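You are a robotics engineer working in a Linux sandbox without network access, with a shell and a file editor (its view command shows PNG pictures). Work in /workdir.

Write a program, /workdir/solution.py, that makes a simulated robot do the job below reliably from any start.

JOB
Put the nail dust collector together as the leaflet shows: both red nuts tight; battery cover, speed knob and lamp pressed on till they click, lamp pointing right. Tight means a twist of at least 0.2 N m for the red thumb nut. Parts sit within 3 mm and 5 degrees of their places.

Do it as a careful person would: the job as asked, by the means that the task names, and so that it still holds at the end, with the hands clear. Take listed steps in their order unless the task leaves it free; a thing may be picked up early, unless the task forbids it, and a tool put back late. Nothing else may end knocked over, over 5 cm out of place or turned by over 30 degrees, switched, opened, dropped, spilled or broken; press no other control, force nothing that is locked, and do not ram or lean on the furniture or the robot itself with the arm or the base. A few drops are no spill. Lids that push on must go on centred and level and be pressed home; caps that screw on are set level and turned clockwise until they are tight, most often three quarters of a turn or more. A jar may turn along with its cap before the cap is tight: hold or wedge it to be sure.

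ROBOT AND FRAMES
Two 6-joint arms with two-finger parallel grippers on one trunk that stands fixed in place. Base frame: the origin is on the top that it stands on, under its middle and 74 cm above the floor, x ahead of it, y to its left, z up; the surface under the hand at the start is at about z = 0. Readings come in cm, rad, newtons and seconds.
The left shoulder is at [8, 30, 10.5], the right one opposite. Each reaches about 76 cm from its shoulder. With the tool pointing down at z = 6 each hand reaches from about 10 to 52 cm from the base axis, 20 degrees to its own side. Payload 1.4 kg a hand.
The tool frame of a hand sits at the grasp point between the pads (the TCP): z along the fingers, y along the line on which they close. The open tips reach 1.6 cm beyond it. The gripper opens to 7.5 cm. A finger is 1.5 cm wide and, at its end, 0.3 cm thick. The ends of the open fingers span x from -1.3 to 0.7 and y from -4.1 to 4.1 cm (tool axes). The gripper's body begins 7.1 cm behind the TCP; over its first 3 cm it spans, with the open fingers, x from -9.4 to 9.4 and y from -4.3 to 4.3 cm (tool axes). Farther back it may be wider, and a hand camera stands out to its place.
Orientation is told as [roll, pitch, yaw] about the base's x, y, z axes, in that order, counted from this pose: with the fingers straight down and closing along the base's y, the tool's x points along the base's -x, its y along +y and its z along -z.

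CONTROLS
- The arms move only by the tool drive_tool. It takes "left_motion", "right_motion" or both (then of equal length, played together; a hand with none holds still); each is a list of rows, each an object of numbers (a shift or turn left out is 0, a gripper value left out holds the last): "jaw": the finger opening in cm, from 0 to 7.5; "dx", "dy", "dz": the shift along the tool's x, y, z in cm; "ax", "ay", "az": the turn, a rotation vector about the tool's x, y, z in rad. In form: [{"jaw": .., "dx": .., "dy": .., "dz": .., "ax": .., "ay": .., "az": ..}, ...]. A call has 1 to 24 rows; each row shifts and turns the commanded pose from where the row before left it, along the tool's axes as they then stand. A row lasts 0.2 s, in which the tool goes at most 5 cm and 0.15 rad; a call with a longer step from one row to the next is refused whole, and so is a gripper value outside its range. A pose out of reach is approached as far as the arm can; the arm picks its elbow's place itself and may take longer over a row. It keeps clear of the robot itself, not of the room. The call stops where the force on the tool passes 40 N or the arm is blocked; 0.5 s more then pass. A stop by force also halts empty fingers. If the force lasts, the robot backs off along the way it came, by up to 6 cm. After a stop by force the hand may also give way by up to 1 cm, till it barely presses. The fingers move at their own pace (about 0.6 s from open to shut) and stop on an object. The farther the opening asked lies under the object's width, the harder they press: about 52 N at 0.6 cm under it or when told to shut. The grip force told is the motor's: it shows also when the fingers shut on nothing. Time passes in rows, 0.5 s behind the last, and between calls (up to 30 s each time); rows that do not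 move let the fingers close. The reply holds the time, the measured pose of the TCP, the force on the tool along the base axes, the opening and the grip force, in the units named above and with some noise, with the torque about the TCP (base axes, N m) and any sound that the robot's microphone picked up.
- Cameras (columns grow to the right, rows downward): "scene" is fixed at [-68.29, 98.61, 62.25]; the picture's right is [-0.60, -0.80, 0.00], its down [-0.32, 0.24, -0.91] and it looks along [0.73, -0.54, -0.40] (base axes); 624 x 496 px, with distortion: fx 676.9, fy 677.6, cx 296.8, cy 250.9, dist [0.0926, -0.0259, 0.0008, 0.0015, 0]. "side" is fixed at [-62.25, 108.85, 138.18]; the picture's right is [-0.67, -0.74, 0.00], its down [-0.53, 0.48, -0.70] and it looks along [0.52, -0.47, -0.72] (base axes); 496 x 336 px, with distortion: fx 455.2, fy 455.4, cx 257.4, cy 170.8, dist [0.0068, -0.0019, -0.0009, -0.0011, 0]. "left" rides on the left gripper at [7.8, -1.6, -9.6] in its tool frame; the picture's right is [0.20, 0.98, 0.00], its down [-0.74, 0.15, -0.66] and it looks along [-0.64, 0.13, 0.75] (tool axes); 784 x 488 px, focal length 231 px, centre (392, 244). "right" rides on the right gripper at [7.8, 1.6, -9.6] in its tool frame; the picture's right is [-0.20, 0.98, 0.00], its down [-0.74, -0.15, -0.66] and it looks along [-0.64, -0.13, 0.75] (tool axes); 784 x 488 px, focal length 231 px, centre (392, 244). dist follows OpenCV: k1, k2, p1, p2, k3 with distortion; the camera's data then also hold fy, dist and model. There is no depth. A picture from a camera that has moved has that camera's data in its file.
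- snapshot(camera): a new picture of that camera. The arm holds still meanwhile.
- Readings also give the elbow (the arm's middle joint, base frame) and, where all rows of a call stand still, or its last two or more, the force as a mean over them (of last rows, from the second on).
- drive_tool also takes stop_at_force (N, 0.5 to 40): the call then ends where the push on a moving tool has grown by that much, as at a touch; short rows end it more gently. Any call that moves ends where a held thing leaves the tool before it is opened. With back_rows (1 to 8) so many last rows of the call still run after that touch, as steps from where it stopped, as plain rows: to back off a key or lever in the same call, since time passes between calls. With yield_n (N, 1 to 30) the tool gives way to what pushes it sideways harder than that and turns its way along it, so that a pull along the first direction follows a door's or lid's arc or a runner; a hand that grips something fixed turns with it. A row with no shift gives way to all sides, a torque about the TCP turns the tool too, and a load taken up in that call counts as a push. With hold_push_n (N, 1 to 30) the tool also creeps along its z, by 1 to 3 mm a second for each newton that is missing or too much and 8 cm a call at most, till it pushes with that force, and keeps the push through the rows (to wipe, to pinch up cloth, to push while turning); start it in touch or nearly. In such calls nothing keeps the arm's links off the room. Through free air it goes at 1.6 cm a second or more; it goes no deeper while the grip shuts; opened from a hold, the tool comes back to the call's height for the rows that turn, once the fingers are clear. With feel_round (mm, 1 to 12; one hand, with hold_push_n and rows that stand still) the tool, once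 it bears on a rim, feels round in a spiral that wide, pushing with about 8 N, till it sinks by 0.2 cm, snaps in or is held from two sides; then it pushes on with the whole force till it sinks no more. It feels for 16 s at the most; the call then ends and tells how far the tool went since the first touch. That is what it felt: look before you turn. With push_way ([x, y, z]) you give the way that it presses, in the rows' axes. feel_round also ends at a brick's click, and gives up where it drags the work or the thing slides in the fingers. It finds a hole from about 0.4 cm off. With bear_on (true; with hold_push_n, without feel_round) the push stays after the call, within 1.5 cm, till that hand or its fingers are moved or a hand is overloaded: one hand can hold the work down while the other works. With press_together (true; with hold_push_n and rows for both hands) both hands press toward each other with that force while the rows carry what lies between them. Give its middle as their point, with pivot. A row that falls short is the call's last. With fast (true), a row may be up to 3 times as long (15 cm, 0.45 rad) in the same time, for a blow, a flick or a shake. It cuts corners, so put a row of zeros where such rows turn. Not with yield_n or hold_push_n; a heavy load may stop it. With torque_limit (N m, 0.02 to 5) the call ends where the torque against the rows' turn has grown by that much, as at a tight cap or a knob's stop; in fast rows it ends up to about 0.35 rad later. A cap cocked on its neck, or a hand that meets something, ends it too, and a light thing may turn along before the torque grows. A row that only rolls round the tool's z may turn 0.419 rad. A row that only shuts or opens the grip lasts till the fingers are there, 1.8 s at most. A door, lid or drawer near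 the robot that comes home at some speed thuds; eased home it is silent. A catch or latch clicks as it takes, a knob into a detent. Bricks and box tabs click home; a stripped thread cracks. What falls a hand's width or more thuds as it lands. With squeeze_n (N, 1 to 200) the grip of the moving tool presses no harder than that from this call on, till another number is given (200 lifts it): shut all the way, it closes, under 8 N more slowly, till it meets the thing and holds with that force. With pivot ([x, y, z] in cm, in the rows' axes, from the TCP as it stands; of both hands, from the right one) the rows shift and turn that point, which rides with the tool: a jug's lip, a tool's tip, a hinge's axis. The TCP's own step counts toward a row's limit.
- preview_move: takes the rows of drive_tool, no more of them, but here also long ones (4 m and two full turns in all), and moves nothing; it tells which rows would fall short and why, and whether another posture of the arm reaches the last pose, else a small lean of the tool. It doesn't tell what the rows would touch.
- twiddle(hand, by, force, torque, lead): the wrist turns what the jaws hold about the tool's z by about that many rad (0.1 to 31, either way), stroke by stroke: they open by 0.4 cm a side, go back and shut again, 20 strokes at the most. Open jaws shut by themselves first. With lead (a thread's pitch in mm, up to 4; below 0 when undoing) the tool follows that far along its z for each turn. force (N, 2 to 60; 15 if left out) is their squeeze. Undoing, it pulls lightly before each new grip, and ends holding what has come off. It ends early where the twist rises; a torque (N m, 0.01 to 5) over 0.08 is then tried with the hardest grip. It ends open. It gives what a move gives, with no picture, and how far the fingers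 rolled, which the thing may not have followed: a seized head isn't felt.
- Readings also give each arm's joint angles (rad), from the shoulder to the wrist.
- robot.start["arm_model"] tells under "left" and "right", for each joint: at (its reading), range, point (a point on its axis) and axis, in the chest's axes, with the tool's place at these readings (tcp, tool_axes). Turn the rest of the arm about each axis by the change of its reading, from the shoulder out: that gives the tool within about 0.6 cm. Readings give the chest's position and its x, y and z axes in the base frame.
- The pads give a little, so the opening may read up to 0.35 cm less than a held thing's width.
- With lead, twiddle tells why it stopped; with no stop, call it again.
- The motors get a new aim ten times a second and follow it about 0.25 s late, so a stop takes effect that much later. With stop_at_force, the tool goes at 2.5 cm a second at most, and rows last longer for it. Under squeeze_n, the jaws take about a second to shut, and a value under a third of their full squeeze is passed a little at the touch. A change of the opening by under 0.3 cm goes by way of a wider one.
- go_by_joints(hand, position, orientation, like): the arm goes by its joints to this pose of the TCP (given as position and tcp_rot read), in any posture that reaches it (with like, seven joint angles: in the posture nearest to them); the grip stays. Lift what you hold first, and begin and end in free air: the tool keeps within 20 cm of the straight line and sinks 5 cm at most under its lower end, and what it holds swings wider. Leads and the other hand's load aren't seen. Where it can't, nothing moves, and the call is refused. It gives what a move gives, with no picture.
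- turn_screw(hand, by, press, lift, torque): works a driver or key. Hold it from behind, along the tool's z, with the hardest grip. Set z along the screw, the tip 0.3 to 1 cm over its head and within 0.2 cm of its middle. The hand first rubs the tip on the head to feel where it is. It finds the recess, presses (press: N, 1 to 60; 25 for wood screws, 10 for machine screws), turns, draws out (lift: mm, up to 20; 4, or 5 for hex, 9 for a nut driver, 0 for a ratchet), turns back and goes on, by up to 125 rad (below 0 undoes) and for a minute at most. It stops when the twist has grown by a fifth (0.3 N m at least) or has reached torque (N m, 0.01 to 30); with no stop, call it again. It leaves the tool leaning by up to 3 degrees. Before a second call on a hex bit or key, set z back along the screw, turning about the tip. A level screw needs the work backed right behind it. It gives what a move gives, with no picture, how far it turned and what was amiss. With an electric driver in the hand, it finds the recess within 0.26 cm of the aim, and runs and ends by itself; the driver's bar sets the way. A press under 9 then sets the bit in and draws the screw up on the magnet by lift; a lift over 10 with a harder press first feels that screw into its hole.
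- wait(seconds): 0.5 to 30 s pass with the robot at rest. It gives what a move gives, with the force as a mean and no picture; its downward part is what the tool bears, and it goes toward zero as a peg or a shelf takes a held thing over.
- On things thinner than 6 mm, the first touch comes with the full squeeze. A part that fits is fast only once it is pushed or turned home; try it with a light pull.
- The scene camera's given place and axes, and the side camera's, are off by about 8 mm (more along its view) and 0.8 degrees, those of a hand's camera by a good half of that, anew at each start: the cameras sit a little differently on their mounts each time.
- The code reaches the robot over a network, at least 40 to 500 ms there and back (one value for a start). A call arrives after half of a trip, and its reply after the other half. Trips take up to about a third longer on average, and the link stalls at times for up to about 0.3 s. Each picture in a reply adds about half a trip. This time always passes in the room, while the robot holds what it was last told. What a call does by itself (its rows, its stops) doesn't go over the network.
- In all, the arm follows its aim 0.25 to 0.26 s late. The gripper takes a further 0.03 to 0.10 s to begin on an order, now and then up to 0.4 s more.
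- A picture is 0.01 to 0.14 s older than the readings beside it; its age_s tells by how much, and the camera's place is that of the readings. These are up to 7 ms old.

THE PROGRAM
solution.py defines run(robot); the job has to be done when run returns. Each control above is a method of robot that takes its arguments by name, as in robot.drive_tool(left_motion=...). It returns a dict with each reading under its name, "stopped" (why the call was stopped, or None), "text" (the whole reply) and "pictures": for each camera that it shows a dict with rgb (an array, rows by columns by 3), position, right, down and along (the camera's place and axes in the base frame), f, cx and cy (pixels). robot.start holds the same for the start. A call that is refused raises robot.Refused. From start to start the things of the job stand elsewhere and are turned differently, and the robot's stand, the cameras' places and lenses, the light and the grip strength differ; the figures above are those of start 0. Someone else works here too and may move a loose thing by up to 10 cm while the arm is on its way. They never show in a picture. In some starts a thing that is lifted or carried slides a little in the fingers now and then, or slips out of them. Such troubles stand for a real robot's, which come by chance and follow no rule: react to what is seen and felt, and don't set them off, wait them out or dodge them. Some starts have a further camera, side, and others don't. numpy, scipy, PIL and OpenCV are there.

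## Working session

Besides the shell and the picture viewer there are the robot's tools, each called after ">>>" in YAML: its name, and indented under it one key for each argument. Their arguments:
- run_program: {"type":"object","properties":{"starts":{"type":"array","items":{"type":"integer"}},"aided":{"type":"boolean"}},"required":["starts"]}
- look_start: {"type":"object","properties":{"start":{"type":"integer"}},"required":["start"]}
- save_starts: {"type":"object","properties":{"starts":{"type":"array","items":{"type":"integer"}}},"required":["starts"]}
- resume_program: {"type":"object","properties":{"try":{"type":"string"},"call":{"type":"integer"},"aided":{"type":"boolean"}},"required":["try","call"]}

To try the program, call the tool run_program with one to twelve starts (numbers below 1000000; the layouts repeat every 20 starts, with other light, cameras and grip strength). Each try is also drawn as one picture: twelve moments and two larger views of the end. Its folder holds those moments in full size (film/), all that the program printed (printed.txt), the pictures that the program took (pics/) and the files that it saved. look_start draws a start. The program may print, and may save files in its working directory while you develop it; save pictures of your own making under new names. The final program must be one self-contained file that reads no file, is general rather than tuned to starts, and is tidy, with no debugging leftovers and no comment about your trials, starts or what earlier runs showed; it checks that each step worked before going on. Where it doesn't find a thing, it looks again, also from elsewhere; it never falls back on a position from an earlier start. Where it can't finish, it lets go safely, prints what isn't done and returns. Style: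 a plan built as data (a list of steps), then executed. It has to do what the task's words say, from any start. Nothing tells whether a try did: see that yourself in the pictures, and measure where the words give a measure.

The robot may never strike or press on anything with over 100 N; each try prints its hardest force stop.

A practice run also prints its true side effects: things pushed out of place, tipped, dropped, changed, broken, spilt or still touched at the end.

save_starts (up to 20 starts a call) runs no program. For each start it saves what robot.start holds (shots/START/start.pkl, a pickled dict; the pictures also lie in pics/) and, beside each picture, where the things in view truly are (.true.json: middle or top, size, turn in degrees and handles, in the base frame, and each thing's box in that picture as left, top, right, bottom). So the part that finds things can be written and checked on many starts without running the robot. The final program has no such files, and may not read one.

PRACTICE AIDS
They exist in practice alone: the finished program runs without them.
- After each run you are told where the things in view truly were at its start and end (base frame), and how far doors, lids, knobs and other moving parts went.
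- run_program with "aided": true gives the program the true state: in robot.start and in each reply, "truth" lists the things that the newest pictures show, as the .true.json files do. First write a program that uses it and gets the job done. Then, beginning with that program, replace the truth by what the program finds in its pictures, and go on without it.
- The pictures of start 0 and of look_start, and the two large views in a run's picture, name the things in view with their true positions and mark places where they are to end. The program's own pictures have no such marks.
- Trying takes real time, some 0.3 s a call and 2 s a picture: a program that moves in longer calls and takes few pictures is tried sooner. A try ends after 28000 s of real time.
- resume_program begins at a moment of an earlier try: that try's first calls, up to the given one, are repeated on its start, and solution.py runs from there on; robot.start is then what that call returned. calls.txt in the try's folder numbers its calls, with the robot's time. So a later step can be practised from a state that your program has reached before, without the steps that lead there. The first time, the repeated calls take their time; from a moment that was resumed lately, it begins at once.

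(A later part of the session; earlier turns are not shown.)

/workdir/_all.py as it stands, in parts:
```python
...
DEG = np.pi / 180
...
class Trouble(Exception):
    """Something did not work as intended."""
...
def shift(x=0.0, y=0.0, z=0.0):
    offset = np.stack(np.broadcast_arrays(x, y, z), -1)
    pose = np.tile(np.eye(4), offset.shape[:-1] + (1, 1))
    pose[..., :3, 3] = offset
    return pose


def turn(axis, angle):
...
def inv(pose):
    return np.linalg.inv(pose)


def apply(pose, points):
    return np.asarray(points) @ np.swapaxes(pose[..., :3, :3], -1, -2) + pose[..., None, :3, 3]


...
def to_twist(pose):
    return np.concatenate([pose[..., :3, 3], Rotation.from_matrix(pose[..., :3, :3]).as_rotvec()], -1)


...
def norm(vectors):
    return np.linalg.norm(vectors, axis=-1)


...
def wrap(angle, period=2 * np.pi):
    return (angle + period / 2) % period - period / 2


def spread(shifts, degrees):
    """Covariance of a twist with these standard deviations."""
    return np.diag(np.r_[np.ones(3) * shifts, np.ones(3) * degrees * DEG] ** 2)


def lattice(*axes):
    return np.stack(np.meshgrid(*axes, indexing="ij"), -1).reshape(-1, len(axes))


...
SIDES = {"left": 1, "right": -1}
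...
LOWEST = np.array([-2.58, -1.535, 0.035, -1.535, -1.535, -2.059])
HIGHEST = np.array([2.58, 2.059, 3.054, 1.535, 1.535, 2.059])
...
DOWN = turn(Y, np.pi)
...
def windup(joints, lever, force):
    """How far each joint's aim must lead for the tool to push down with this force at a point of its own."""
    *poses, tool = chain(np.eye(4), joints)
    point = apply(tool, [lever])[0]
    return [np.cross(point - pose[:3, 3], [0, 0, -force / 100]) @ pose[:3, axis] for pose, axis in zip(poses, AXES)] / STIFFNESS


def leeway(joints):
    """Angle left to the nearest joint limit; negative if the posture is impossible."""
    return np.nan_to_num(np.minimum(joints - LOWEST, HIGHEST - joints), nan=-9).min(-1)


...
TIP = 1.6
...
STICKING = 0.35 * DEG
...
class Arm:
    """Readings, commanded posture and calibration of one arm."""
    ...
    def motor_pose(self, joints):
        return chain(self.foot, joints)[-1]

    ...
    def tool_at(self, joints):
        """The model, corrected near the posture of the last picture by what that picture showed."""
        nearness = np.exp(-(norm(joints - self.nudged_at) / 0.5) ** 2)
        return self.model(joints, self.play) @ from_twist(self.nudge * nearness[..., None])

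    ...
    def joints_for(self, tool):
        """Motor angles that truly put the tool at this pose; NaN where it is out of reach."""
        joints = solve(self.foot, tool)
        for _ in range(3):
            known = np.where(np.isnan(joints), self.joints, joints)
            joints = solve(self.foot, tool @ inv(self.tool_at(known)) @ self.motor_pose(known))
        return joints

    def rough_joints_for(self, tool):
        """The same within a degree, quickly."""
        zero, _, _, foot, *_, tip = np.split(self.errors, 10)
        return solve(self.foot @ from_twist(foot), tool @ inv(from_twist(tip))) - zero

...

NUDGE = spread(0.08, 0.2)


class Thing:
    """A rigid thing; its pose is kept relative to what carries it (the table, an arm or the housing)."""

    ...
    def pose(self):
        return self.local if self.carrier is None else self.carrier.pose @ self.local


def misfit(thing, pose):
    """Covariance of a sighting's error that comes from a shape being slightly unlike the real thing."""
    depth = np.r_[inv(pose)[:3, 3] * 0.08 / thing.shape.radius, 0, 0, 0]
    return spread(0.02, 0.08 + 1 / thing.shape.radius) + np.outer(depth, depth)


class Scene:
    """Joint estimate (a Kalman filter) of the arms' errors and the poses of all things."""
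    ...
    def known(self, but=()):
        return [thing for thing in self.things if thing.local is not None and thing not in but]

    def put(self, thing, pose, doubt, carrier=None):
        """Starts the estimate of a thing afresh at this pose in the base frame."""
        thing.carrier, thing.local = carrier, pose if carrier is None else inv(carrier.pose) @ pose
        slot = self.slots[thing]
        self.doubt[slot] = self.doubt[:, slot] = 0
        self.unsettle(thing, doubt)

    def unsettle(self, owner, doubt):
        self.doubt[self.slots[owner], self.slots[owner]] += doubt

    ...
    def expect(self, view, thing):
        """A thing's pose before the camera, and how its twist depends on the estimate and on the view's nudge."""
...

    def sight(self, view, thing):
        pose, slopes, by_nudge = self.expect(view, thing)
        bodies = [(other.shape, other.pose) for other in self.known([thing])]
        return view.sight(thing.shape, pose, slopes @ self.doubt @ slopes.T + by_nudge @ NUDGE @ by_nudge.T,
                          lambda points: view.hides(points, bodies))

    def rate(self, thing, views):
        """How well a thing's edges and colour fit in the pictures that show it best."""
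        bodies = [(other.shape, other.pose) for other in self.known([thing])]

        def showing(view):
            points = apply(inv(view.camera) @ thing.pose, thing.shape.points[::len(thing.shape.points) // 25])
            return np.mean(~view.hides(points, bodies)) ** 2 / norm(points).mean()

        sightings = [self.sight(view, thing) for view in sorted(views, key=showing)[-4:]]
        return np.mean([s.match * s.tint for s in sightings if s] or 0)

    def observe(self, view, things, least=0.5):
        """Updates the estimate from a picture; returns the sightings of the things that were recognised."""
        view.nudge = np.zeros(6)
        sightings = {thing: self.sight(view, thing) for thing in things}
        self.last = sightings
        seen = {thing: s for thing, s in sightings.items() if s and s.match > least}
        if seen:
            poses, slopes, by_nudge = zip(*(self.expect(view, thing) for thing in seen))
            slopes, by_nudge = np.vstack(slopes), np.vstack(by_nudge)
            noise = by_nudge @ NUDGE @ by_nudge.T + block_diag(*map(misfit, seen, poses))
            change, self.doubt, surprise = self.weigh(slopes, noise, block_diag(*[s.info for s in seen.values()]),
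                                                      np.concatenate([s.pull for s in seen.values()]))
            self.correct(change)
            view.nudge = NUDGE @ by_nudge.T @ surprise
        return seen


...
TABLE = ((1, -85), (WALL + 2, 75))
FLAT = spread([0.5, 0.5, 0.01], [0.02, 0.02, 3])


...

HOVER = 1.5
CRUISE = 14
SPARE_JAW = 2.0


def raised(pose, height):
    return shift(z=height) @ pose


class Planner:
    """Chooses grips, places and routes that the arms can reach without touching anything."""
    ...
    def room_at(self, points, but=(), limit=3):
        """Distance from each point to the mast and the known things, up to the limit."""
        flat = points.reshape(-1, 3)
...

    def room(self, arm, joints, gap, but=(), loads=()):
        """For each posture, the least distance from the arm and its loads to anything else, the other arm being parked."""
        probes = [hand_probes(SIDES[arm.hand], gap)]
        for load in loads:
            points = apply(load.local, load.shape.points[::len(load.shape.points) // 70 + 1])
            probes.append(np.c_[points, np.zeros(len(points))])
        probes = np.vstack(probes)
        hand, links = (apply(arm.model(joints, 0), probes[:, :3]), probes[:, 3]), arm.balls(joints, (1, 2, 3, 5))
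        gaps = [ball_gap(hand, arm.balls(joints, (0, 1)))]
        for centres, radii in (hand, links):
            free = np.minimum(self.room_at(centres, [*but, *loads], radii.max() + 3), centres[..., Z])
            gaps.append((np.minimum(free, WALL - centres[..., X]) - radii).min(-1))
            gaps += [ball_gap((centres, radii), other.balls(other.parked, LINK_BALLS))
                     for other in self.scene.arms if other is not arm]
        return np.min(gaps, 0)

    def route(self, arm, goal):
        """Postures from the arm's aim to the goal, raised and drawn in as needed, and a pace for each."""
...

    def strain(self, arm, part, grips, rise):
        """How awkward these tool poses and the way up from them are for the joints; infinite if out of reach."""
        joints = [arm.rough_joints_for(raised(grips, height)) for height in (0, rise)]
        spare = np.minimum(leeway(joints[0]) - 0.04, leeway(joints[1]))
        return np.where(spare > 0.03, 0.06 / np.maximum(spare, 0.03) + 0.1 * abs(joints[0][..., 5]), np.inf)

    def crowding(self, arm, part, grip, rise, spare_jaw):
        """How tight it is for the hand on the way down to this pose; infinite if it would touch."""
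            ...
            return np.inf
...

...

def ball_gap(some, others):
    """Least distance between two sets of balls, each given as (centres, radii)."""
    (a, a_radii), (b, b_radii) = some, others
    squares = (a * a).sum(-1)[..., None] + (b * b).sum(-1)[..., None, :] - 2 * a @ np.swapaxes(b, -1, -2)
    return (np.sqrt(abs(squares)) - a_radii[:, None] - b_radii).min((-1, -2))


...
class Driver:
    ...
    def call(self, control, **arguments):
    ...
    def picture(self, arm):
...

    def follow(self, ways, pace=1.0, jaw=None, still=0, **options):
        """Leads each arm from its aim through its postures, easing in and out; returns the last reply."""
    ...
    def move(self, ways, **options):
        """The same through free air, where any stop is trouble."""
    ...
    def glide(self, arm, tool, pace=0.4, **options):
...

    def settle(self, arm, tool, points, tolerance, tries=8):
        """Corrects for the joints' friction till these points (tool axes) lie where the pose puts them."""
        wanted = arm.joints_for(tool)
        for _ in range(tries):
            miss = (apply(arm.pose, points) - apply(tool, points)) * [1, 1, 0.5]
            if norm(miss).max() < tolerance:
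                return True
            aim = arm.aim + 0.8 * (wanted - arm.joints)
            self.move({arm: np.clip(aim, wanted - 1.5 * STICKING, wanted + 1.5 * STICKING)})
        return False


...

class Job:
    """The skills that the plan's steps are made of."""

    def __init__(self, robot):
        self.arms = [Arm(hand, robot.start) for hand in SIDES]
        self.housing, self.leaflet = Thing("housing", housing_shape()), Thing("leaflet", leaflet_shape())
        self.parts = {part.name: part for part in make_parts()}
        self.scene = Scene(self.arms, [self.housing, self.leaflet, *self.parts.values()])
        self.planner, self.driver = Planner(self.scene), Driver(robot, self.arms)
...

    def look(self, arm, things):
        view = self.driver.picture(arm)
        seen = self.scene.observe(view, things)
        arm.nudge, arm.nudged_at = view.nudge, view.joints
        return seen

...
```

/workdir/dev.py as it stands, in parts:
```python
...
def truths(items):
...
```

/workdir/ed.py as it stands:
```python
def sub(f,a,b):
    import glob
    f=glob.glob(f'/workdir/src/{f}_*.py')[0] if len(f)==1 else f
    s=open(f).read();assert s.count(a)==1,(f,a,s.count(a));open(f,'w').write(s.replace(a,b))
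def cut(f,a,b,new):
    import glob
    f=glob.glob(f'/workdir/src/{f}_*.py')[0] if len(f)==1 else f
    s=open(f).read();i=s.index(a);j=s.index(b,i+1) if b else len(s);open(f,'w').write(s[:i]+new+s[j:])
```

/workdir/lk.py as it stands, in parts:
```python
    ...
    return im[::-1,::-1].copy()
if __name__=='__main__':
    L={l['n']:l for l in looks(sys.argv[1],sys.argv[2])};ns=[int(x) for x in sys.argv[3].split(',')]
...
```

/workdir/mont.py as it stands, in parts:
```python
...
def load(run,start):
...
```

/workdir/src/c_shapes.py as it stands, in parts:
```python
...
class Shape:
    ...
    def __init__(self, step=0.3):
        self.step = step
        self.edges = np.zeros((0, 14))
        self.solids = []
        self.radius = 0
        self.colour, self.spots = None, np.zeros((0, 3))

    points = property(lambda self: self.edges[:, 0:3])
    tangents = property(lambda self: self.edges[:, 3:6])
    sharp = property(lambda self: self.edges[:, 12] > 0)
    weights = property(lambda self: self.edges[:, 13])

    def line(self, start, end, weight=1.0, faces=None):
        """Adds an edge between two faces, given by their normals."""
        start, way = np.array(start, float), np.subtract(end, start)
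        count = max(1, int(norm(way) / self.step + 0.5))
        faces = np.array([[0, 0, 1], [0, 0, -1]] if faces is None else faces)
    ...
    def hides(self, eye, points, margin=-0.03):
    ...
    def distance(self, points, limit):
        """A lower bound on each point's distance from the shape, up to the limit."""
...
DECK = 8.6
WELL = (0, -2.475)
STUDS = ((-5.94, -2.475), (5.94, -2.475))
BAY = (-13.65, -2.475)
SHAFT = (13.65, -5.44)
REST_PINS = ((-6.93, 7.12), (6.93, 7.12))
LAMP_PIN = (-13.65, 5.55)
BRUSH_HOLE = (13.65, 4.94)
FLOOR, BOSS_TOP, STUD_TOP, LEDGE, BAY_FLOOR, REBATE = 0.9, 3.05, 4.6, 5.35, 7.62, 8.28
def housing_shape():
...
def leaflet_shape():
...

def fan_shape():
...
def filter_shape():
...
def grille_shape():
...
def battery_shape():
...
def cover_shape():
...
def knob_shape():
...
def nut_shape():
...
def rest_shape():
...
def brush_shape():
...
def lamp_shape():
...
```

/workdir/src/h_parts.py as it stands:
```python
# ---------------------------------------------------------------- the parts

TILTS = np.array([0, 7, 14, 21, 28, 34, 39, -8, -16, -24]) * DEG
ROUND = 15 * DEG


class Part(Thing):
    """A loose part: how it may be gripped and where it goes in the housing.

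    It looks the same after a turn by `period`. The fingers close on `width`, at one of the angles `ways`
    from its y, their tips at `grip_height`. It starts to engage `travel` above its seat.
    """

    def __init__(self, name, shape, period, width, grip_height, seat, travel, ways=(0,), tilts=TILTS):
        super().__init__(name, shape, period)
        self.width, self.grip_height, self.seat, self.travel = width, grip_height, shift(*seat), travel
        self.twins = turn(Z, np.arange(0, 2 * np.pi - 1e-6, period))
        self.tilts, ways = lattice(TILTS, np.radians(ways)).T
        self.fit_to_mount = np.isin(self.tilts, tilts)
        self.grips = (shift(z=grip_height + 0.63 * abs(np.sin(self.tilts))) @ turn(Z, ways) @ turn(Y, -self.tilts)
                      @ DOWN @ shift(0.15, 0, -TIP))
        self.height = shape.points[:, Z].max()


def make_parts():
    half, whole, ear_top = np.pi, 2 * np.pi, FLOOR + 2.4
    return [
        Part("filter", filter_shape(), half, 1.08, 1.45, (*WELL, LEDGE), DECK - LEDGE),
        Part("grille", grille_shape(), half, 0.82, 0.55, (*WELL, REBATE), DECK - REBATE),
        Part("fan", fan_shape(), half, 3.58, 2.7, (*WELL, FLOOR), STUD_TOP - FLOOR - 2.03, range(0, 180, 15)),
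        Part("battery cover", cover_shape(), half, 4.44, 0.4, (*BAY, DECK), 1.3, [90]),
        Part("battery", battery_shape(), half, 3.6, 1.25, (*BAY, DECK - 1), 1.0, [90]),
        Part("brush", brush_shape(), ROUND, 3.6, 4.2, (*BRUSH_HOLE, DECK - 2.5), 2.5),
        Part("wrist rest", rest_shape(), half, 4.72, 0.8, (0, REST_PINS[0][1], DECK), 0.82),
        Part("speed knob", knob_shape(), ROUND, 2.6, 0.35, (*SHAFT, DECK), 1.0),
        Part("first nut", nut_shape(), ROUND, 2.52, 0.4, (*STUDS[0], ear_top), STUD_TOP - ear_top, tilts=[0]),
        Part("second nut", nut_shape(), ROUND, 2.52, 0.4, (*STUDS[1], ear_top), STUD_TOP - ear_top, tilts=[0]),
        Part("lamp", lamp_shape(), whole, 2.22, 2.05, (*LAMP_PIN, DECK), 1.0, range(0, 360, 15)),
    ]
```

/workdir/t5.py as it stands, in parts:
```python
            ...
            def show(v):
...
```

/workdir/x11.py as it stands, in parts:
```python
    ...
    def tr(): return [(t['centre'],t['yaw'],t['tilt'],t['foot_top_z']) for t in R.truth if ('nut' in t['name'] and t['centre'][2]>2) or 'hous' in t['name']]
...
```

```bash
cd /workdir && cp -r src old/src_ctx4 && cat > e1.py <<'EOF'
from ed import *
# scene: noticing jumps
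cut('f','    def sight(self, view, thing):','    def rate(','''    def predict(self, view, thing):
        """A thing's pose before the camera and the covariance of its twist."""
        pose, slopes, by_nudge = self.expect(view, thing)
        return pose, slopes @ self.doubt @ slopes.T + by_nudge @ NUDGE @ by_nudge.T

    def sight(self, view, thing, more_doubt=0):
        pose, doubt = self.predict(view, thing)
        bodies = [(other.shape, other.pose) for other in self.known([thing])]
        return view.sight(thing.shape, pose, doubt + more_doubt, lambda points: view.hides(points, bodies))

    def surprises(self, view, thing, sighting):
        pose, doubt = self.predict(view, thing)
        damping = inv(np.eye(6) + sighting.info @ (doubt + misfit(thing, pose)))
        return sighting.twist @ damping @ sighting.info @ sighting.twist > 25

    def recognise(self, view, thing):
        """Sights a thing where it should be or else close by, in which case it is taken to have moved."""
        steady = self.sight(view, thing)
        if steady is None or steady.match > 0.7 and not self.surprises(view, thing, steady):
            return steady
        jump = thing.discernible(FLAT if thing.carrier is None else LOOSE)
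        moved = self.sight(view, thing, jump)
        margin = -0.05 if self.surprises(view, thing, steady) else 0.1
        if moved and moved.match > max(steady.match + margin, RECOGNISED):
            self.unsettle(thing, jump * self.surprises(view, thing, moved))
            return moved
        return steady

''')
sub('f','NUDGE = spread(0.08, 0.2)\n','''NUDGE = spread(0.08, 0.2)
FLAT = spread([0.5, 0.5, 0.01], [0.02, 0.02, 3])
LOOSE = spread(0.3, 4)
RECOGNISED = 0.5
''')
sub('g','FLAT = spread([0.5, 0.5, 0.01], [0.02, 0.02, 3])\n','')
sub('f','def observe(self, view, things, least=0.5):','def observe(self, view, things):')
sub('f','{thing: self.sight(view, thing) for thing in things}','{thing: self.recognise(view, thing) for thing in things}')
sub('f','s.match > least','s.match > RECOGNISED')
sub('f','''self.carrier.pose @ self.local
''','''self.carrier.pose @ self.local

    def discernible(self, doubt):
        """This covariance without the turn about its own axis if the thing is round."""
        scale = np.r_[np.ones(5), 1 if self.period > ROUND else 0.05]
        return doubt * np.outer(scale, scale)
''')
sub('f','''    def unsettle(self, owner, doubt):
        self.doubt[self.slots[owner], self.slots[owner]] += doubt''','''    def unsettle(self, thing, doubt):
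        self.doubt[self.slots[thing], self.slots[thing]] += thing.discernible(doubt)''')
sub('f','RECOGNISED = 0.5\n','RECOGNISED = 0.5\nROUND = 15 * DEG\n')
open('src/h_parts.py','w').write('''

# ---------------------------------------------------------------- the parts

TILTS = np.array([0, 7, 14, 21, 28, 34, 39, -8, -16, -24]) * DEG
HOVER = 1.2


class Part(Thing):
    """A loose part: how it may be gripped and where it goes in the housing.

    It looks the same after a turn by `period`. The fingers close on `width`, at one of the angles `ways`
    from its y, their tips at `grip_height`; they come and go by way of `standoff`.
    It starts to engage `travel` above its seat, and it is in once it has sunk below `home`.
    """

    def __init__(self, name, shape, period, width, grip_height, seat, travel, home, ways=(0,), tilts=TILTS, standoff=None):
        super().__init__(name, shape, period)
        self.width, self.seat, self.travel, self.home = width, shift(*seat), travel, home
        self.twins = turn(Z, np.arange(0, 2 * np.pi - 1e-6, period))
        self.tilts, ways = lattice(tilts, np.radians(ways)).T
        self.grips = (shift(z=grip_height + 0.63 * abs(np.sin(self.tilts))) @ turn(Z, ways) @ turn(Y, -self.tilts)
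                      @ DOWN @ shift(0.15, 0, -TIP))
        self.standoff = shift(*standoff or (0, 0, shape.points[:, Z].max() - grip_height + HOVER))


def make_parts():
    half, whole, ear_top = np.pi, 2 * np.pi, FLOOR + 2.4
    return [
        Part("filter", filter_shape(), half, 1.0, 1.45, (*WELL, LEDGE), DECK - LEDGE, 0.3),
        Part("grille", grille_shape(), half, 0.82, 0.6, (*WELL, REBATE), DECK - REBATE, 0.15),
        Part("fan", fan_shape(), half, 3.58, 2.7, (*WELL, FLOOR), STUD_TOP - FLOOR - 2.03, 0.2, range(0, 180, 15)),
        Part("battery cover", cover_shape(), half, 4.42, 0.55, (*BAY, DECK), 1.3, 0.5, [90]),
        Part("battery", battery_shape(), half, 3.6, 1.3, (*BAY, BAY_FLOOR), DECK - BAY_FLOOR, 0.3, [90]),
        Part("brush", brush_shape(), ROUND, 3.58, 4.2, (*BRUSH_HOLE, DECK - 2.5), 2.5, 1.5),
        Part("wrist rest", rest_shape(), half, 4.74, 0.8, (0, REST_PINS[0][1], DECK), 0.81, 0.25),
        Part("speed knob", knob_shape(), ROUND, 2.6, 0.5, (*SHAFT, DECK), 1.0, 0.5),
        Part("first nut", nut_shape(), ROUND, 2.52, 0.45, (*STUDS[0], ear_top), STUD_TOP - ear_top, 0.8),
        Part("second nut", nut_shape(), ROUND, 2.52, 0.45, (*STUDS[1], ear_top), STUD_TOP - ear_top, 0.8),
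        Part("lamp", lamp_shape(), whole, 2.22, 2.05, (*LAMP_PIN, DECK), 1.0, 0.5, range(135, 226, 15), TILTS[TILTS >= 0],
             (-2.8, 0, 2.5)),
    ]
''')
sub('i','HOVER = 1.5\n','')
sub('i','SPARE_JAW = 2.0\n','WIDE, NARROW = 2.0, 0.9\nDETOUR = 3\n')
cut('i','    def strain(','def ball_gap','''    def crowding(self, arm, part, way, spare_jaw):
        """How tight it is for the hand on the way between two poses; infinite if it would touch."""
        ends = arm.joints_for(raised(way, np.array([0.3, 0])))
        if leeway(ends).min() < 0.015:
            return np.inf
        room = self.room(arm, np.linspace(*ends, 3), part.width + spare_jaw, [part]).min()
        return 0.3 / (room - 0.15) if room > 0.2 else np.inf

    def best_way(self, arm, part, ways, spare_jaw, tolls=0):
        """The least cost among these pairs of tool poses, and which pair has it."""
        strains, best = strain(arm, ways) + tolls, (np.inf, 0)
        for k in np.argsort(strains)[:200]:
            if strains[k] + 0.3 < best[0]:
                best = min(best, (strains[k] + self.crowding(arm, part, ways[k], spare_jaw), k))
        return best

    def mounting(self, arm, part, seat, grip):
        """The cost of putting the part on its seat with this grip, and the best of its like turns."""
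        cost, k = self.best_way(arm, part, lowering(seat @ part.twins @ grip, part.travel), NARROW)
        return cost + 1.5 * np.arccos(min(-grip[Z, Z], 1)), part.twins[k]

    def mountings(self, part, seat):
        """For each arm, the cost of mounting the part with each of its grips."""
        return {arm: np.array([self.mounting(arm, part, seat, grip)[0] for grip in part.grips]) for arm in self.scene.arms}

    def picking(self, part, mountings):
        """The arm and the grip to pick the part with: one that also suits its seat, where that is worth it."""
        detour = min(costs.min() for costs in mountings.values()) + DETOUR
        choices = []
        for arm, costs in mountings.items():
            for grip, tolls in zip(part.grips, np.minimum(costs, detour) + 1.5 * abs(part.tilts)):
                cost, k = self.best_way(arm, part, reaching(part, part.pose @ part.twins, grip), WIDE, tolls)
                choices.append((cost, arm, part.twins[k] @ grip))
        cost, arm, grip = min(choices, key=lambda choice: choice[0])
        if cost == np.inf:
            raise Trouble("the %s or its seat is out of reach" % part.name)
        return arm, grip

    def resting_place(self, arm, part, mountings):
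        """A free place on the table for the held part, from where it can be taken with a grip that suits its seat."""
        poses = shift(*lattice(np.arange(16, 50, 3.0), np.arange(-36, 37, 3.0)).T)[:, None] @ turn(Z, np.arange(12) * np.pi / 6)
        room = self.room_at(apply(poses, part.shape.outline), [part], 7).min(-1)
        poses, room = poses[room > 1.5], room[room > 1.5]
        onward = sorted(((cost, other, grip) for other, costs in mountings.items() for cost, grip in zip(costs, part.grips)),
                        key=lambda option: option[0])[:6]
        ways = lowering(poses @ inv(part.local), 0)
        strains = [cost + strain(other, reaching(part, poses[:, None] @ part.twins, grip)).min(1) for cost, other, grip in onward]
        choices = []
        for k in np.argsort(np.min(strains, 0).clip(0, 20) + strain(arm, ways) + 6 / room)[:40]:
            cost, other, grip = onward[np.argmin(strains, 0)[k]]
            cost += self.best_way(other, part, reaching(part, poses[k] @ part.twins, grip), WIDE)[0]
            choices.append((min(cost, 20) + self.best_way(arm, part, ways[[k]], NARROW)[0] + 6 / room[k], k))
        cost, k = min(choices, default=(np.inf, 0))
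        if cost == np.inf:
            raise Trouble("there is no place to put the %s down" % part.name)
        return poses[k]

    def stroke(self, arm, part, axis):
        """The angles, in clockwise order, through which the hand can swing round the part on this axis."""
        now = to_twist(inv(axis) @ arm.pose @ inv(part.grips[0]))[5]
        angles = now - np.arange(-40, 41) * 6 * DEG
        joints = arm.joints_for(axis @ turn(Z, angles) @ part.grips[0])
        free = (leeway(joints) > 0.04) & (abs(joints[:, 5] - arm.joints[5] + angles - now) < 2)
        free[free] = self.room(arm, arm.joints_for(raised(arm.tool_at(joints[free]), 0.3)), part.width + NARROW, [part]) > 0.65
        runs = np.cumsum(~free)
        nearest = np.where(free, abs(angles - now), np.inf).argmin()
        return angles[free & (runs == runs[nearest])]


def lowering(tools, travel):
    """Pairs of tool poses: where a part is let go, and where it hovers before."""
    return np.stack([tools, raised(tools, travel + HOVER)], -3)


def reaching(part, poses, grip):
    """Pairs of tool poses: where the part is gripped, and where the hand hovers before."""
    return np.stack([poses @ grip, poses @ part.standoff @ grip], -3)


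def strain(arm, ways):
    """How awkward these pairs of tool poses are for the joints; infinite if out of reach."""
    joints = arm.rough_joints_for(ways)
    spare = (leeway(joints) - [0.04, 0]).min(-1)
    return np.where(spare > 0.01, 0.06 / np.maximum(spare, 0.01) + 0.1 * abs(joints[..., 0, 5]), np.inf)


''')
sub('i','''            points = apply(load.local, load.shape.points[::len(load.shape.points) // 70 + 1])
''','''            points = apply(load.local, load.shape.outline)
''')
sub('c','''    tangents = property''','''    outline = property(lambda self: self.points[::len(self.edges) // 70 + 1])
    tangents = property''')
cut('k','    def look(self',None,'''    def look(self, arm, *wanted, others=()):
        """Takes a picture in which the wanted things have to show."""
        view = self.driver.picture(arm)
        seen = self.scene.observe(view, [*wanted, *others])
        arm.nudge, arm.nudged_at = view.nudge, view.joints
        for thing in wanted:
            if thing not in seen:
                raise Missing(thing)
        return view

    def look_around(self, arm, *wanted):
        loose = [thing for thing in self.scene.known([self.leaflet, *wanted]) if thing.carrier in (None, arm)]
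        return self.look(arm, *wanted, others=loose)

    # Moving

    def travel(self, arm, joints, short=0):
        """Moves an arm to a posture, or to so many cm short of it, with the other arm out of the way."""
        for other in self.arms:
            if other is not arm and joints is not arm.parked:
                self.park(other)
        postures, paces = self.planner.route(arm, joints)
        far = norm(arm.motor_pose(postures)[:, :3, 3] - arm.motor_pose(joints)[:3, 3]) >= short
        if far[1:].any():
            end = np.flatnonzero(far)[-1] + 1
            self.driver.move({arm: postures[:end]}, pace=paces[:end])

    def park(self, arm):
        if norm(arm.joints - arm.parked) > 0.05:
            self.travel(arm, arm.parked)

    def jaws(self, arm, opening, **options):
        self.driver.call("drive_tool", **{arm.hand + "_motion": [{"jaw": float(opening)}]}, **options)

    # Handling

    def check_grip(self, arm, part):
        if not -0.5 < arm.gap - part.width < 0.35:
            raise Trouble("the %s is not in the fingers" % part.name)

    def pick(self, arm, part, grip):
        self.travel(arm, arm.joints_for(part.pose @ part.standoff @ grip), short=8)
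        self.jaws(arm, part.width + WIDE)
        self.look_around(arm)
        self.travel(arm, arm.joints_for(part.pose @ part.standoff @ grip))
        self.scene.unsettle(part, FLAT / 25)
        self.look_around(arm, part)
        self.driver.glide(arm, raised(part.pose @ grip, 0.1))
        self.look_around(arm)
        self.driver.settle(arm, part.pose @ grip, 0.1)
        self.jaws(arm, 0, squeeze_n=FULL_SQUEEZE)
        self.check_grip(arm, part)
        self.scene.put(part, part.pose, spread([0.15, 0.15, 0.06], 1.2), arm)
        self.driver.glide(arm, raised(arm.pose, 2))
        self.look(arm, part)

    def let_go(self, arm, part, carrier=None):
        self.driver.follow({arm: arm.joints})
        self.jaws(arm, part.width + NARROW)
        if carrier is None:
            self.scene.put(part, flattened(part.pose), FLAT / 4)
        else:
            self.scene.put(part, part.pose, spread(0.12, 1), carrier)
        self.driver.glide(arm, part.pose @ part.standoff @ inv(part.pose) @ arm.pose)

    def set_down(self, arm, part, pose):
        self.travel(arm, arm.joints_for(raised(pose, HOVER) @ inv(part.local)))
        self.look_around(arm, part)
        self.driver.follow({arm: self.driver.line(arm, raised(pose, -0.35) @ inv(part.local))}, pace=0.1)
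        self.let_go(arm, part)
        self.look_around(arm, part)

    def fetch(self, part):
        """Gets the part into a hand that can mount it, if need be by way of the table; returns its place in the housing."""
        mountings = self.planner.mountings(part, self.housing.pose @ part.seat)
        for _ in range(3):
            if part.carrier not in self.arms:
                arm, grip = self.planner.picking(part, mountings)
                self.pick(arm, part, grip)
            arm = part.carrier
            cost, twin = self.planner.mounting(arm, part, self.housing.pose @ part.seat, inv(part.local))
            if cost < min(costs.min() for costs in mountings.values()) + DETOUR + 1:
                return part.seat @ twin
            self.set_down(arm, part, self.planner.resting_place(arm, part, mountings))
        raise Trouble("no grip on the %s suits its seat" % part.name)

    def insert(self, arm, part, place):
        """Lowers the part into its place; where it lands on a rim, it is lifted and tried at the likeliest spot left."""
        spots = lattice(*[np.linspace(-0.4, 0.4, 21)] * 2)
        chances = (1 + (norm(spots) / 0.18) ** 2) ** -2
        lead = np.zeros(3)

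        def at(level):
            x, y, yaw = np.r_[spots[chances.argmax()], 0] + lead
            return arm.joints_for(self.housing.pose @ shift(x, y, level) @ place @ turn(Z, yaw) @ inv(part.local))

        def offset():
            pose = inv(self.housing.pose) @ part.pose
            return np.r_[(pose - place)[:3, 3], to_twist(inv(place) @ pose)[5]]

        self.travel(arm, at(part.travel + HOVER), short=8)
        self.look(arm, self.housing, part)
        self.travel(arm, at(part.travel + HOVER))
        self.look(arm, self.housing, part)
        lift = []
        for _ in range(45):
            before = offset()[Z]
            engaged = before < part.travel - 0.4
            self.driver.follow({arm: lift + [at(before - 0.55 - 0.15 * engaged)]}, pace=0.1)
            self.check_grip(arm, part)
            blocked, lift = offset()[Z] > before - 0.12, []
            if blocked:
                self.scene.unsettle(self.housing, FLAT / 400)
                self.scene.unsettle(part, spread([0.02, 0.02, 0.01], 0.3))
                self.look(arm, others=[self.housing, part])
            x, y, height, yaw = offset()
            DEV(self, part, "ins", offset() / [1, 1, 1, DEG], spots[chances.argmax()], lead / [1, 1, DEG], blocked)
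            if blocked and height < part.home:
                return
            if blocked or not engaged:
                lead = np.clip(lead + 0.55 * (np.r_[spots[chances.argmax()], 0] - [x, y, yaw]), -MAX_LEAD, MAX_LEAD)
            if blocked:
                chances *= 1 - 0.8 * np.exp(-(norm(spots - [x, y]) / 0.07) ** 2)
                lift = [at(height + 0.45)]
        raise Trouble("the %s does not go in" % part.name)

    def mount(self, part, fasten):
        place = self.fetch(part)
        arm = part.carrier
        self.insert(arm, part, place)
        fasten(self, arm, part)
        self.let_go(arm, part, self.housing)
        self.look(arm, self.housing, part)
        DEV(self, part, "MOUNTED", off(self, part) / _U)

    # Fastening

    def push(self, arm, part, force):
        return self.driver.follow({arm: arm.joints + windup(arm.joints, part.local[:3, 3], force)}, pace=0.2)

    def seat(self, arm, part):
        self.push(arm, part, 8)

    def click(self, arm, part):
        for force in range(8, 40, 5):
            reply = self.push(arm, part, force)
            DEV(self, part, "push", force, off(self, part) / _U)
            if "click" in reply["text"]:
                return

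    def screw(self, arm, part):
        """Runs the nut down in strokes with a light grip, then tightens it bit by bit with the full grip."""
        def postures(angles, level):
            return arm.joints_for(self.housing.pose @ part.seat @ shift(z=level) @ turn(Z, angles) @ part.grips[0])

        angles = self.planner.stroke(arm, part, self.housing.pose @ part.seat)
        DEV(self, part, "stroke", angles[[0, -1]] / DEG)
        now = to_twist(inv(self.housing.pose @ part.seat) @ arm.pose @ inv(part.grips[0]))[5]
        self.scene.put(part, self.housing.pose @ part.seat, spread(0.05, 1), self.housing)
        snug = False
        for stroke in range(int(MAX_TURNS * 2 * np.pi / np.ptp(angles))):
            self.jaws(arm, part.width + NARROW)
            self.driver.move({arm: postures(np.linspace(now, angles[0], 12), 0.3)})
            if stroke % 3 == 0:
                self.scene.unsettle(self.housing, FLAT / 100)
                self.look(arm, others=[self.housing])
            self.driver.settle(arm, arm.tool_at(postures(angles[0], 0.3)), 0.17)
            self.jaws(arm, 0, squeeze_n=FULL_SQUEEZE if snug else LIGHT_SQUEEZE)
            self.check_grip(arm, part)
            for piece in np.array_split(postures(angles[1:], 0.05), len(angles) - 1 if snug else 1):
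                self.driver.follow({arm: piece})
                if snug and arm.torque[Z] > TIGHT:
                    return
            snug, now = arm.torque[Z] > SNUG, angles[-1]
            DEV(self, part, "stroke", stroke, snug)
        raise Trouble("the %s does not get tight" % part.name)
''')
sub('k','''class Job:''','''MAX_LEAD = np.array([0.35, 0.35, 1.5 * DEG])
LIGHT_SQUEEZE, FULL_SQUEEZE = 20, 200
SNUG, TIGHT = 0.14, 0.38
MAX_TURNS = 10


class Missing(Trouble):
    """A thing does not show where it should be."""

    def __init__(self, thing):
        super().__init__("the %s does not show where it should be" % thing.name)
        self.thing = thing


class Job:''')
cut('j','    def settle(',None,'''    def settle(self, arm, tool, tolerance, tries=6):
        """Corrects for the joints' friction till the fingertips lie where this pose puts them."""
        wanted = arm.joints_for(tool)
        for _ in range(tries):
            if norm((arm.pose - tool)[:3] @ [0, 0, TIP, 1] * [1, 1, 0.7]) < tolerance:
                break
            aim = arm.aim + 0.8 * (wanted - arm.joints)
            self.move({arm: np.clip(aim, wanted - 1.5 * STICKING, wanted + 1.5 * STICKING)})
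''')
EOF
python e1.py && cat >> dev_rec.py <<'EOF'
def off(job,part):
    rel=inv(job.housing.pose@part.seat)@part.pose@part.twins
    tw=to_twist(rel);return tw[norm(tw[:,3:]).argmin()]
def true_off(job,part):
    T=job.driver.robot.truth or []
    key={'battery':'battery pack'}.get(part.name,part.name.split()[-1])
    H=[t for t in T if 'housing' in t['name']];P=[t for t in T if key in t['name']]
    if not P or part.local is None: return ''
    p=min(P,key=lambda t:norm(np.array(t['centre'])-part.pose[:3,3]))
    if not H: return f"{p['centre']} tilt {p['tilt']}"
    h=H[0];d=turn(Z,-h['yaw']*DEG)[:2,:2]@(np.array(p['centre'])-h['centre'])[:2]-part.seat[:2,3]
    return f"T{d} z{p['foot_top_z'][0]-part.seat[2,3]:.2f} yaw{wrap(p['yaw']-h['yaw'],360):.0f} tilt{p['tilt']}"
def DEV(job,part,*a): print('   >',part.name,*a,true_off(job,part))
EOF
cat dev.py; cat > t7.py <<'EOF'
from dev import *
def world(st):
    S=pickle.load(open(f'shots/{st}/start.pkl','rb'));it=[]
    for f in glob.glob(f'shots/{st}/pics/*.true.json'): it+=json.load(open(f))['things']
    arms=[Arm(h,S) for h in SIDES];parts=make_parts();H=Thing('housing',housing_shape());Lf=Thing('leaflet',leaflet_shape());sc=Scene(arms,[H,Lf]+parts);tr=truths(it)
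    if st==0: tr.append(('knob',shift(30.1,5.4)))
    if st in(10,13,19): tr.append(('leaflet',shift(60,-22)@turn(Z,-np.pi/2)))
    for k,P in tr: sc.put([t for t in sc.things if t.name.split()[-1]==k and t.local is None][0],P,FLAT)
    for a in arms: a.joints=a.aim=a.parked
    return sc,arms,H,parts
ORDER=['fan','first nut','second nut','filter','grille','battery','battery cover','speed knob','wrist rest','lamp','brush']
if __name__=='__main__':
  for st in map(int,sys.argv[1:]):
    sc,arms,H,parts=world(st);pl=Planner(sc);out=[];t=time.time();parts={p.name:p for p in parts}
    def go(a,T):
        j=a.joints_for(T)
        for o in arms:
            if o is not a and o.aim is not o.parked: pl.route(o,o.parked);o.aim=o.joints=o.parked
        pl.route(a,j);a.joints=a.aim=j
    def jump(a,T): a.joints=a.aim=a.joints_for(T);assert leeway(a.joints)>0,'jump'
    for n in ORDER:
        p=parts[n];seat=H.pose@p.seat;txt=n.split()[-1][:3]+' '
        try:
            M=pl.mountings(p,seat);best=min(c.min() for c in M.values())
            for k in range(3):
                a,g=pl.picking(p,M);txt+=f"{a.hand[0]}{np.arccos(min(1,-g[2,2]))/DEG:.0f}"
                a.gap=p.width+WIDE;go(a,p.pose@p.standoff@g);jump(a,p.pose@g);a.gap=p.width;sc.put(p,p.pose,FLAT,a);jump(a,raised(a.pose,2))
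                c,tw=pl.mounting(a,p,seat,inv(p.local))
                if c<best+DETOUR+1: break
                P=pl.resting_place(a,p,M);go(a,raised(P,HOVER)@inv(p.local));g=inv(p.local);sc.put(p,P,FLAT);a.gap=p.width+NARROW;jump(a,P@p.standoff@g);txt+='~'
            else: raise Trouble('loop')
            g=inv(p.local);go(a,raised(seat@tw,p.travel+HOVER)@g);jump(a,seat@tw@g);txt+=f" {c:.1f}"
            if 'nut' in n: an=pl.stroke(a,p,seat);txt+=f" S{np.ptp(an)/DEG if len(an) else 0:.0f}"
            sc.put(p,seat@tw,FLAT,H);a.gap=p.width+NARROW;jump(a,p.pose@p.standoff@g)
        except (Trouble,AssertionError) as e:
            txt+=' !!'+str(e).upper();sc.put(p,seat,FLAT,H)
            for a in arms: a.joints=a.aim=a.parked
        out.append(txt)
    print(st,round(time.time()-t),'|'.join(out),flush=True)
EOF
export OMP_NUM_THREADS=1 OPENBLAS_NUM_THREADS=1; (python t7.py 0 1 2 3 4 5 6 7 8 9 > /tmp/a.txt 2>&1 &  python t7.py 10 11 12 13 14 15 16 17 18 19 > /tmp/b.txt 2>&1; wait); cat /tmp/a.txt /tmp/b.txt
```

```text
import glob,pickle,time,sys,os,json
os.environ.setdefault('OPENBLAS_NUM_THREADS','1')
_src=''.join(open(f).read() for f in sorted(glob.glob('/workdir/src/*.py')))
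open('/workdir/_all.py','w').write(_src)
from _all import *
import _all as A
from mont import mont
np.set_printoptions(precision=2,suppress=True,linewidth=190,floatmode='fixed',sign=' ')
def loadlog(run,start): return pickle.load(open(f'/workdir/runs/{run:03d}_start{start}/log.pkl','rb'))
KEY={'housing':'housing','unit':'fan','filter':'filter','grille':'grille','pack':'battery','brush':'brush','rest':'rest','nut':'nut','cover':'cover','knob':'knob','lamp':'lamp','leaflet':'leaflet'}
def truths(items):
    out={}
    for t in items:
        k=KEY.get(t['name'].split()[-1])
        if k: out[(k,tuple(t['centre']))]=shift(*t['centre'][:2],t['foot_top_z'][0])@turn(Z,t['yaw']*DEG)@shift(-1.65*(k=='lamp'))
    return [(k[0],v) for k,v in out.items()]
def draw(view,items,k=1,hide=True,gamma=.8):
    im=cv2.resize((255*(view.rgb[:,:,::-1]/255.)**gamma).astype(np.uint8),None,fx=k,fy=k,interpolation=cv2.INTER_CUBIC)
    for n,(sh,P) in enumerate(items):
        T=inv(view.camera)@P;i=sh.facing(inv(T)[:3,3]);p=apply(T,sh.points[i])
        if hide and len(p): p=p[~view.hides(p,items[:n]+items[n+1:])]
        for u in view.project(p): cv2.circle(im,(int((u[0]+.5)*k),int((u[1]+.5)*k)),int(k>2),(0,255,0),-1)
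    return im[::-1,::-1].copy()
0 22 fan l0 0.4|nut r34 2.0 S0|nut l28 !!NO FREE WAY FOR THE LEFT ARM|fil l0 0.6|gri l28 1.6|bat l14 1.2|cov r0~l0 0.9|kno l8 1.1|res r28~l0 1.0|lam l0 0.7|bru l0 0.9
1 22 fan l0 0.4|nut l0 0.7 S138|nut  !!THE SECOND NUT OR ITS SEAT IS OUT OF REACH|fil l0 0.6|gri l16 1.0|bat r8~l0 1.0|cov l21 1.1|kno l7 0.9|res r0~l0 1.1|lam r0~l7 1.1|bru r34 1.2
2 16 fan r0 0.4|nut r0 0.7 S150|nut r0 0.7 S96|fil l14 1.0|gri l14 1.0|bat r0 1.0|cov r0 0.8|kno r0 1.0|res  !!THE WRIST REST OR ITS SEAT IS OUT OF REACH|lam r0 1.0|bru r21 1.1
3 18 fan r0 0.6|nut r0 1.1 S84|nut r0 0.9 S150|fil l8 1.2|gri l0 0.6|bat r21 1.7|cov r28 1.4|kno r14 1.0|res r16 1.2|lam r14 1.0|bru r7 0.9
4 27 fan l0 0.4|nut r24~l0 0.7 S198|nut l21 1.1 S60|fil l0 0.5|gri l21 0.9|bat r28 1.6|cov r28 1.4|kno r0~l14 1.0|res l0 0.7|lam  !!THE LAMP OR ITS SEAT IS OUT OF REACH|bru l14 0.8
5 22 fan l0 0.4|nut r39 1.7 S0|nut l7 0.8 S102|fil l0 0.6|gri l0 0.6|bat r0~l0 1.0|cov l7 0.8|kno r21 1.1|res r7~l0 1.0|lam r0~l0 1.0|bru l21 1.1
6 18 fan l0 0.4|nut l0 0.7 S126|nut l0 0.7 S114|fil l0 0.6|gri  !!THE GRILLE OR ITS SEAT IS OUT OF REACH|bat l34 1.7|cov r0~l0 0.8|kno l0 0.8|res r0~l0 0.9|lam r0~l7 0.9|bru r28 1.0
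7 16 fan l0 0.4|nut l34 1.5 S132|nut l0 0.7 S108|fil l0 0.6|gri l8 0.9|bat  !!THE BATTERY OR ITS SEAT IS OUT OF REACH|cov l21 1.1|kno l7 0.9|res  !!THE WRIST REST OR ITS SEAT IS OUT OF REACH|lam l28 1.5|bru l14 1.0
8 18 fan l0 0.6|nut l0 0.7 S156|nut l0 0.7 S90|fil l0 0.5|gri l0 0.6|bat r0~l0 1.0|cov r0~l0 0.8|kno r7 1.1|res  !!THE WRIST REST OR ITS SEAT IS OUT OF REACH|lam  !!THE LAMP OR ITS SEAT IS OUT OF REACH|bru r21 1.0
9 23 fan r0 0.5|nut l0 0.7 S156|nut r21 1.1 S96|fil l0 0.7|gri l21 1.0|bat r0 1.2|cov r7 0.9|kno r14 1.0|res r16 1.5|lam r0~l0 0.9|bru r28 1.5
10 20 fan r0 0.4|nut r0 0.7 S102|nut r21 1.2 S138|fil r14 0.9|gri l28 1.1|bat r0 1.1|cov r0 0.9|kno r0 0.8|res r28 1.5|lam r7 0.9|bru r34 1.4
11 19 fan r0 0.5|nut r0 0.9 S78|nut r0 0.7 S168|fil l21 1.0|gri l21 1.1|bat r28 1.7|cov r28 1.6|kno r0 0.8|res r14 1.3|lam r28 1.2 !!JUMP|bru r7 1.0
12 20 fan r0 0.4|nut r21 1.1 S72|nut r0 0.7 S180|fil l0 0.8|gri l7 1.0|bat r21 1.8|cov r21 1.8|kno r0 0.8|res r7 0.7|lam r0~r14 0.9|bru r7 1.0
13 17 fan r0 0.4|nut r0 0.7 S96|nut  !!THE SECOND NUT OR ITS SEAT IS OUT OF REACH|fil r0 0.5|gri l34 1.3|bat r0 1.1|cov r0 1.0|kno r0 0.8|res r34 !!NO FREE WAY FOR THE RIGHT ARM|lam r34~r14 0.9|bru r8 1.0
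14 20 fan l0 0.4|nut l0 0.7 S84|nut l0 0.7 S162|fil l0 0.5|gri l14 0.9|bat r0 1.3|cov r0 1.2|kno l21 1.1|res r28 1.2|lam r0 0.9|bru l7 1.8
15 14 fan r0 0.6|nut r0 1.0 S96|nut r0 0.9 S138|fil l0 0.6|gri l0 0.6|bat l28 1.8|cov r21 1.3|kno r14 1.2|res r14 1.1|lam  !!THE LAMP OR ITS SEAT IS OUT OF REACH|bru r7 1.0
16 18 fan l0 0.4|nut l14 1.0 S138|nut l0 0.7 S102|fil l0 0.5|gri l7 0.8|bat r8~l7 1.1|cov r0~l0 0.8|kno l14 1.0|res  !!THE WRIST REST OR ITS SEAT IS OUT OF REACH|lam r0~l7 0.9|bru l14 1.0
17 20 fan l0 0.5|nut l21 1.1 S114|nut l0 0.7 S126|fil l0 0.6|gri l0 0.7|bat r16 1.8|cov r16 1.6|kno l7 0.9|res r34 1.4 !!JUMP|lam r0~l0 0.9|bru r39~l7 0.8
18 17 fan r0 0.6|nut r0 0.9 S108|nut r0 0.8 S138|fil l7 0.6|gri l7 0.7|bat r14 1.5|cov r14 1.3|kno r14 1.0|res r24 1.3|lam r14 1.2|bru r7 0.9
19 17 fan r0 0.4|nut r39 1.9 S12|nut r0 0.7 S180|fil r7 0.6|gri l28 1.4|bat r7 1.4|cov r7 1.3|kno r0 0.8|res r24~r0 0.7|lam r28 1.1|bru r14 1.5
```

```bash
cd /workdir && cat > t12.py <<'EOF'
from t7 import *
for st,n in [(1,'second nut'),(2,'wrist rest'),(7,'wrist rest'),(8,'wrist rest'),(16,'wrist rest'),(4,'lamp'),(8,'lamp'),(15,'lamp'),(6,'grille'),(7,'battery'),(13,'second nut'),(13,'wrist rest'),(17,'wrist rest')]:
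    sc,arms,H,parts=world(st);pl=Planner(sc);p=[q for q in parts if q.name==n][0]
    print(st,n,p.pose[:2,3],'yaw',round(to_twist(p.pose)[5]/DEG),'housing',H.pose[:2,3],round(to_twist(H.pose)[5]/DEG),'near',[(t.name,round(float(t.shape.distance(apply(inv(t.pose),p.pose[None,:3,3]+[0,0,.5]),30)[0]),1)) for t in sc.known([p]) if t.shape.distance(apply(inv(t.pose),p.pose[None,:3,3]+[0,0,.5]),30)[0]<9])
    for a in arms:
        d=p.pose[:2,3]-a.foot[:2,3]
        if norm(d)>75: continue
        o=[]
        for t in np.unique(p.tilts):
            W=np.concatenate([reaching(p,p.pose@p.twins,g) for g in p.grips[p.tilts==t]]);J=a.joints_for(raised(W,np.array([.3,0])));L=leeway(J);ok=L.min(1)>0
            r=max([pl.room(a,np.linspace(*j,3),p.width+WIDE,[p]).min() for j in J[ok]],default=-9);k=L.min(1).argmax()
            o.append(f"{t/DEG:.0f}:{L[k,0]:.2f}/{L[k,1]:.2f}"+(f" r{r:.1f}" if ok.any() else f"j{np.nan_to_num(np.minimum(J[k]-LOWEST,HIGHEST-J[k]),nan=-9).min(0).argmin()+1}"))
        print('   ',a.hand,f"{norm(d):.1f} {np.arctan2(d[1],d[0])/DEG:.0f}",' | '.join(x for x in o if '-9.00/-9' not in x))
EOF
python t12.py
```

```text
1 second nut [65.10 -7.30] yaw -32 housing [ 37.70  23.00] -86 near [('leaflet', 5.1)]Traceback (most recent call last):
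  File "/workdir/t12.py", line 10, in <module>
    W=np.concatenate([reaching(p,p.pose@p.twins,g) for g in p.grips[p.tilts==t]]);J=a.joints_for(raised(W,np.array([.3,0])));L=leeway(J);ok=L.min(1)>0
                                                                                    ~~~~~~~~~~~~^^^^^^^^^^^^^^^^^^^^^^^^^^^^
  File "/workdir/_all.py", line 488, in joints_for
    joints = solve(self.foot, tool @ inv(self.tool_at(known)) @ self.motor_pose(known))
                                         ~~~~~~~~~~~~^^^^^^^
  File "/workdir/_all.py", line 477, in tool_at
    return self.model(joints, self.play) @ from_twist(self.nudge * nearness[..., None])
                                           ~~~~~~~~~~^^^^^^^^^^^^^^^^^^^^^^^^^^^^^^^^^^
  File "/workdir/_all.py", line 55, in from_twist
    pose[..., :3, :3] = Rotation.from_rotvec(twist[..., 3:]).as_matrix()
                        ~~~~~~~~~~~~~~~~~~~~^^^^^^^^^^^^^^^^
  File "scipy/spatial/transform/_rotation.pyx", line 1280, in scipy.spatial.transform._rotation.Rotation.from_rotvec
ValueError: Expected `rot_vec` to have shape (3,) or (N, 3), got (24, 2, 3)
```

```bash
cd /workdir && sed -i 's/J=a.joints_for(raised(W,np.array(\[.3,0\])))/J=a.joints_for(raised(W,np.array([.3,0])).reshape(-1,4,4)).reshape(-1,2,6)/' t12.py && python t12.py
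```

```text
1 second nut [65.10 -7.30] yaw -32 housing [ 37.70  23.00] -86 near [('leaflet', 5.1)]
    left 69.9 -32 
    right 63.3 21 -24:-0.63/-0.63j6 | 39:0.63/0.51 r-0.7
2 wrist rest [ 57.10 -49.10] yaw -114 housing [26.10 -6.30] -16 near []
    right 54.6 -20 
7 wrist rest [ 60.30 -15.90] yaw 82 housing [ 32.90  24.50] -91 near []
    left 71.1 -40 
    right 56.1 15 
8 wrist rest [ 60.60 -16.30] yaw -48 housing [ 29.30  18.70] -86 near []
    left 71.6 -40 
    right 56.3 14 39:0.31/-9.00j2
16 wrist rest [ 57.20 -17.80] yaw -61 housing [ 32.50  21.50] -90 near []
    left 70.0 -43 
    right 52.6 13 -24:0.20/0.02 r-0.1 | 34:0.15/-9.00j2 | 39:0.20/-9.00j2
4 lamp [ 29.74 -40.33] yaw -174 housing [ 33.10  23.50] 4 near [('battery', 8.9)]
    left 74.2 -71 
    right 25.9 -24 0:0.56/0.46 r2.3 | 7:0.67/0.57 r2.4 | 14:0.79/0.70 r2.4 | 21:0.75/0.78 r2.4 | 28:0.70/0.80 r2.4 | 34:0.74/0.72 r2.4 | 39:0.71/0.75 r2.4
8 lamp [ 42.47 -33.13] yaw 8 housing [ 29.30  18.70] -86 near [('battery cover', 7.9)]
    left 72.9 -60 
    right 36.6 -5 0:0.03/0.06 r2.4 | 7:-0.03/-0.00j6 | 14:-0.09/-0.07j6 | 21:-0.16/-0.15j6 | 28:-0.23/-0.22j6 | 34:-0.30/-0.29j6 | 39:-0.36/-0.36j6
15 lamp [ 57.50 -47.96] yaw -61 housing [ 26.10   5.30] 163 near []
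    right 54.5 -19 0:-1.02/-1.06j6
6 grille [ 58.40  56.20] yaw -66 housing [ 31.90  21.20] -104 near []
    left 58.6 27 
7 battery [ 16.70 -28.70] yaw 104 housing [ 32.90  24.50] -91 near []
    left 59.7 -80 
    right 10.8 7 -24:0.33/0.25 r-1.3 | -16:0.39/0.31 r-2.3 | -8:0.44/0.36 r-3.2 | 0:0.48/0.40 r-4.0 | 7:0.46/0.42 r-4.6 | 14:0.41/0.43 r-4.6 | 21:0.36/0.44 r-4.5 | 28:0.32/0.39 r-5.0 | 34:0.23/0.28 r-4.5 | 39:0.11/0.16 r-4.1
13 second nut [ 16.40 -31.80] yaw -141 housing [ 31.00 -20.60] -90 near [('housing', 4.6)]
    left 62.7 -80 -24:-0.49/-0.49j6 | 39:0.73/0.63 r-1.3
    right 10.6 -10 -24:0.43/0.33 r-0.5 | -16:0.45/0.34 r-0.6 | -8:0.48/0.38 r-0.8 | 0:0.49/0.42 r-0.9 | 7:0.43/0.44 r-0.8 | 14:0.39/0.39 r-1.1 | 21:0.36/0.36 r-1.7 | 28:0.33/0.33 r-1.7 | 34:0.29/0.29 r-1.8 | 39:0.25/0.27 r-1.7
13 wrist rest [ 55.60 -49.10] yaw 17 housing [ 31.00 -20.60] -90 near [('leaflet', 6.1), ('lamp', 8.5)]
    right 53.2 -21 -24:-0.30/-0.30j6 | -16:-0.31/-0.31j6 | -8:-0.33/-0.34j6 | 21:0.42/0.23 r-0.7 | 28:0.66/0.52 r0.4 | 34:0.83/0.71 r0.9 | 39:0.97/0.85 r0.8
17 wrist rest [ 49.30 -11.50] yaw -90 housing [ 35.40  20.40] 80 near [('battery cover', 8.6)]
    left 60.0 -44 
    right 47.1 23 -24:0.31/0.31 r1.1 | -16:0.27/0.27 r1.1 | -8:0.22/0.22 r1.1 | 0:0.17/0.17 r1.1 | 7:0.27/0.12 r1.1 | 14:0.36/0.22 r1.1 | 21:0.44/0.31 r1.1 | 28:0.51/0.38 r1.1 | 34:0.57/0.44 r1.1 | 39:0.61/0.49 r1.1
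```

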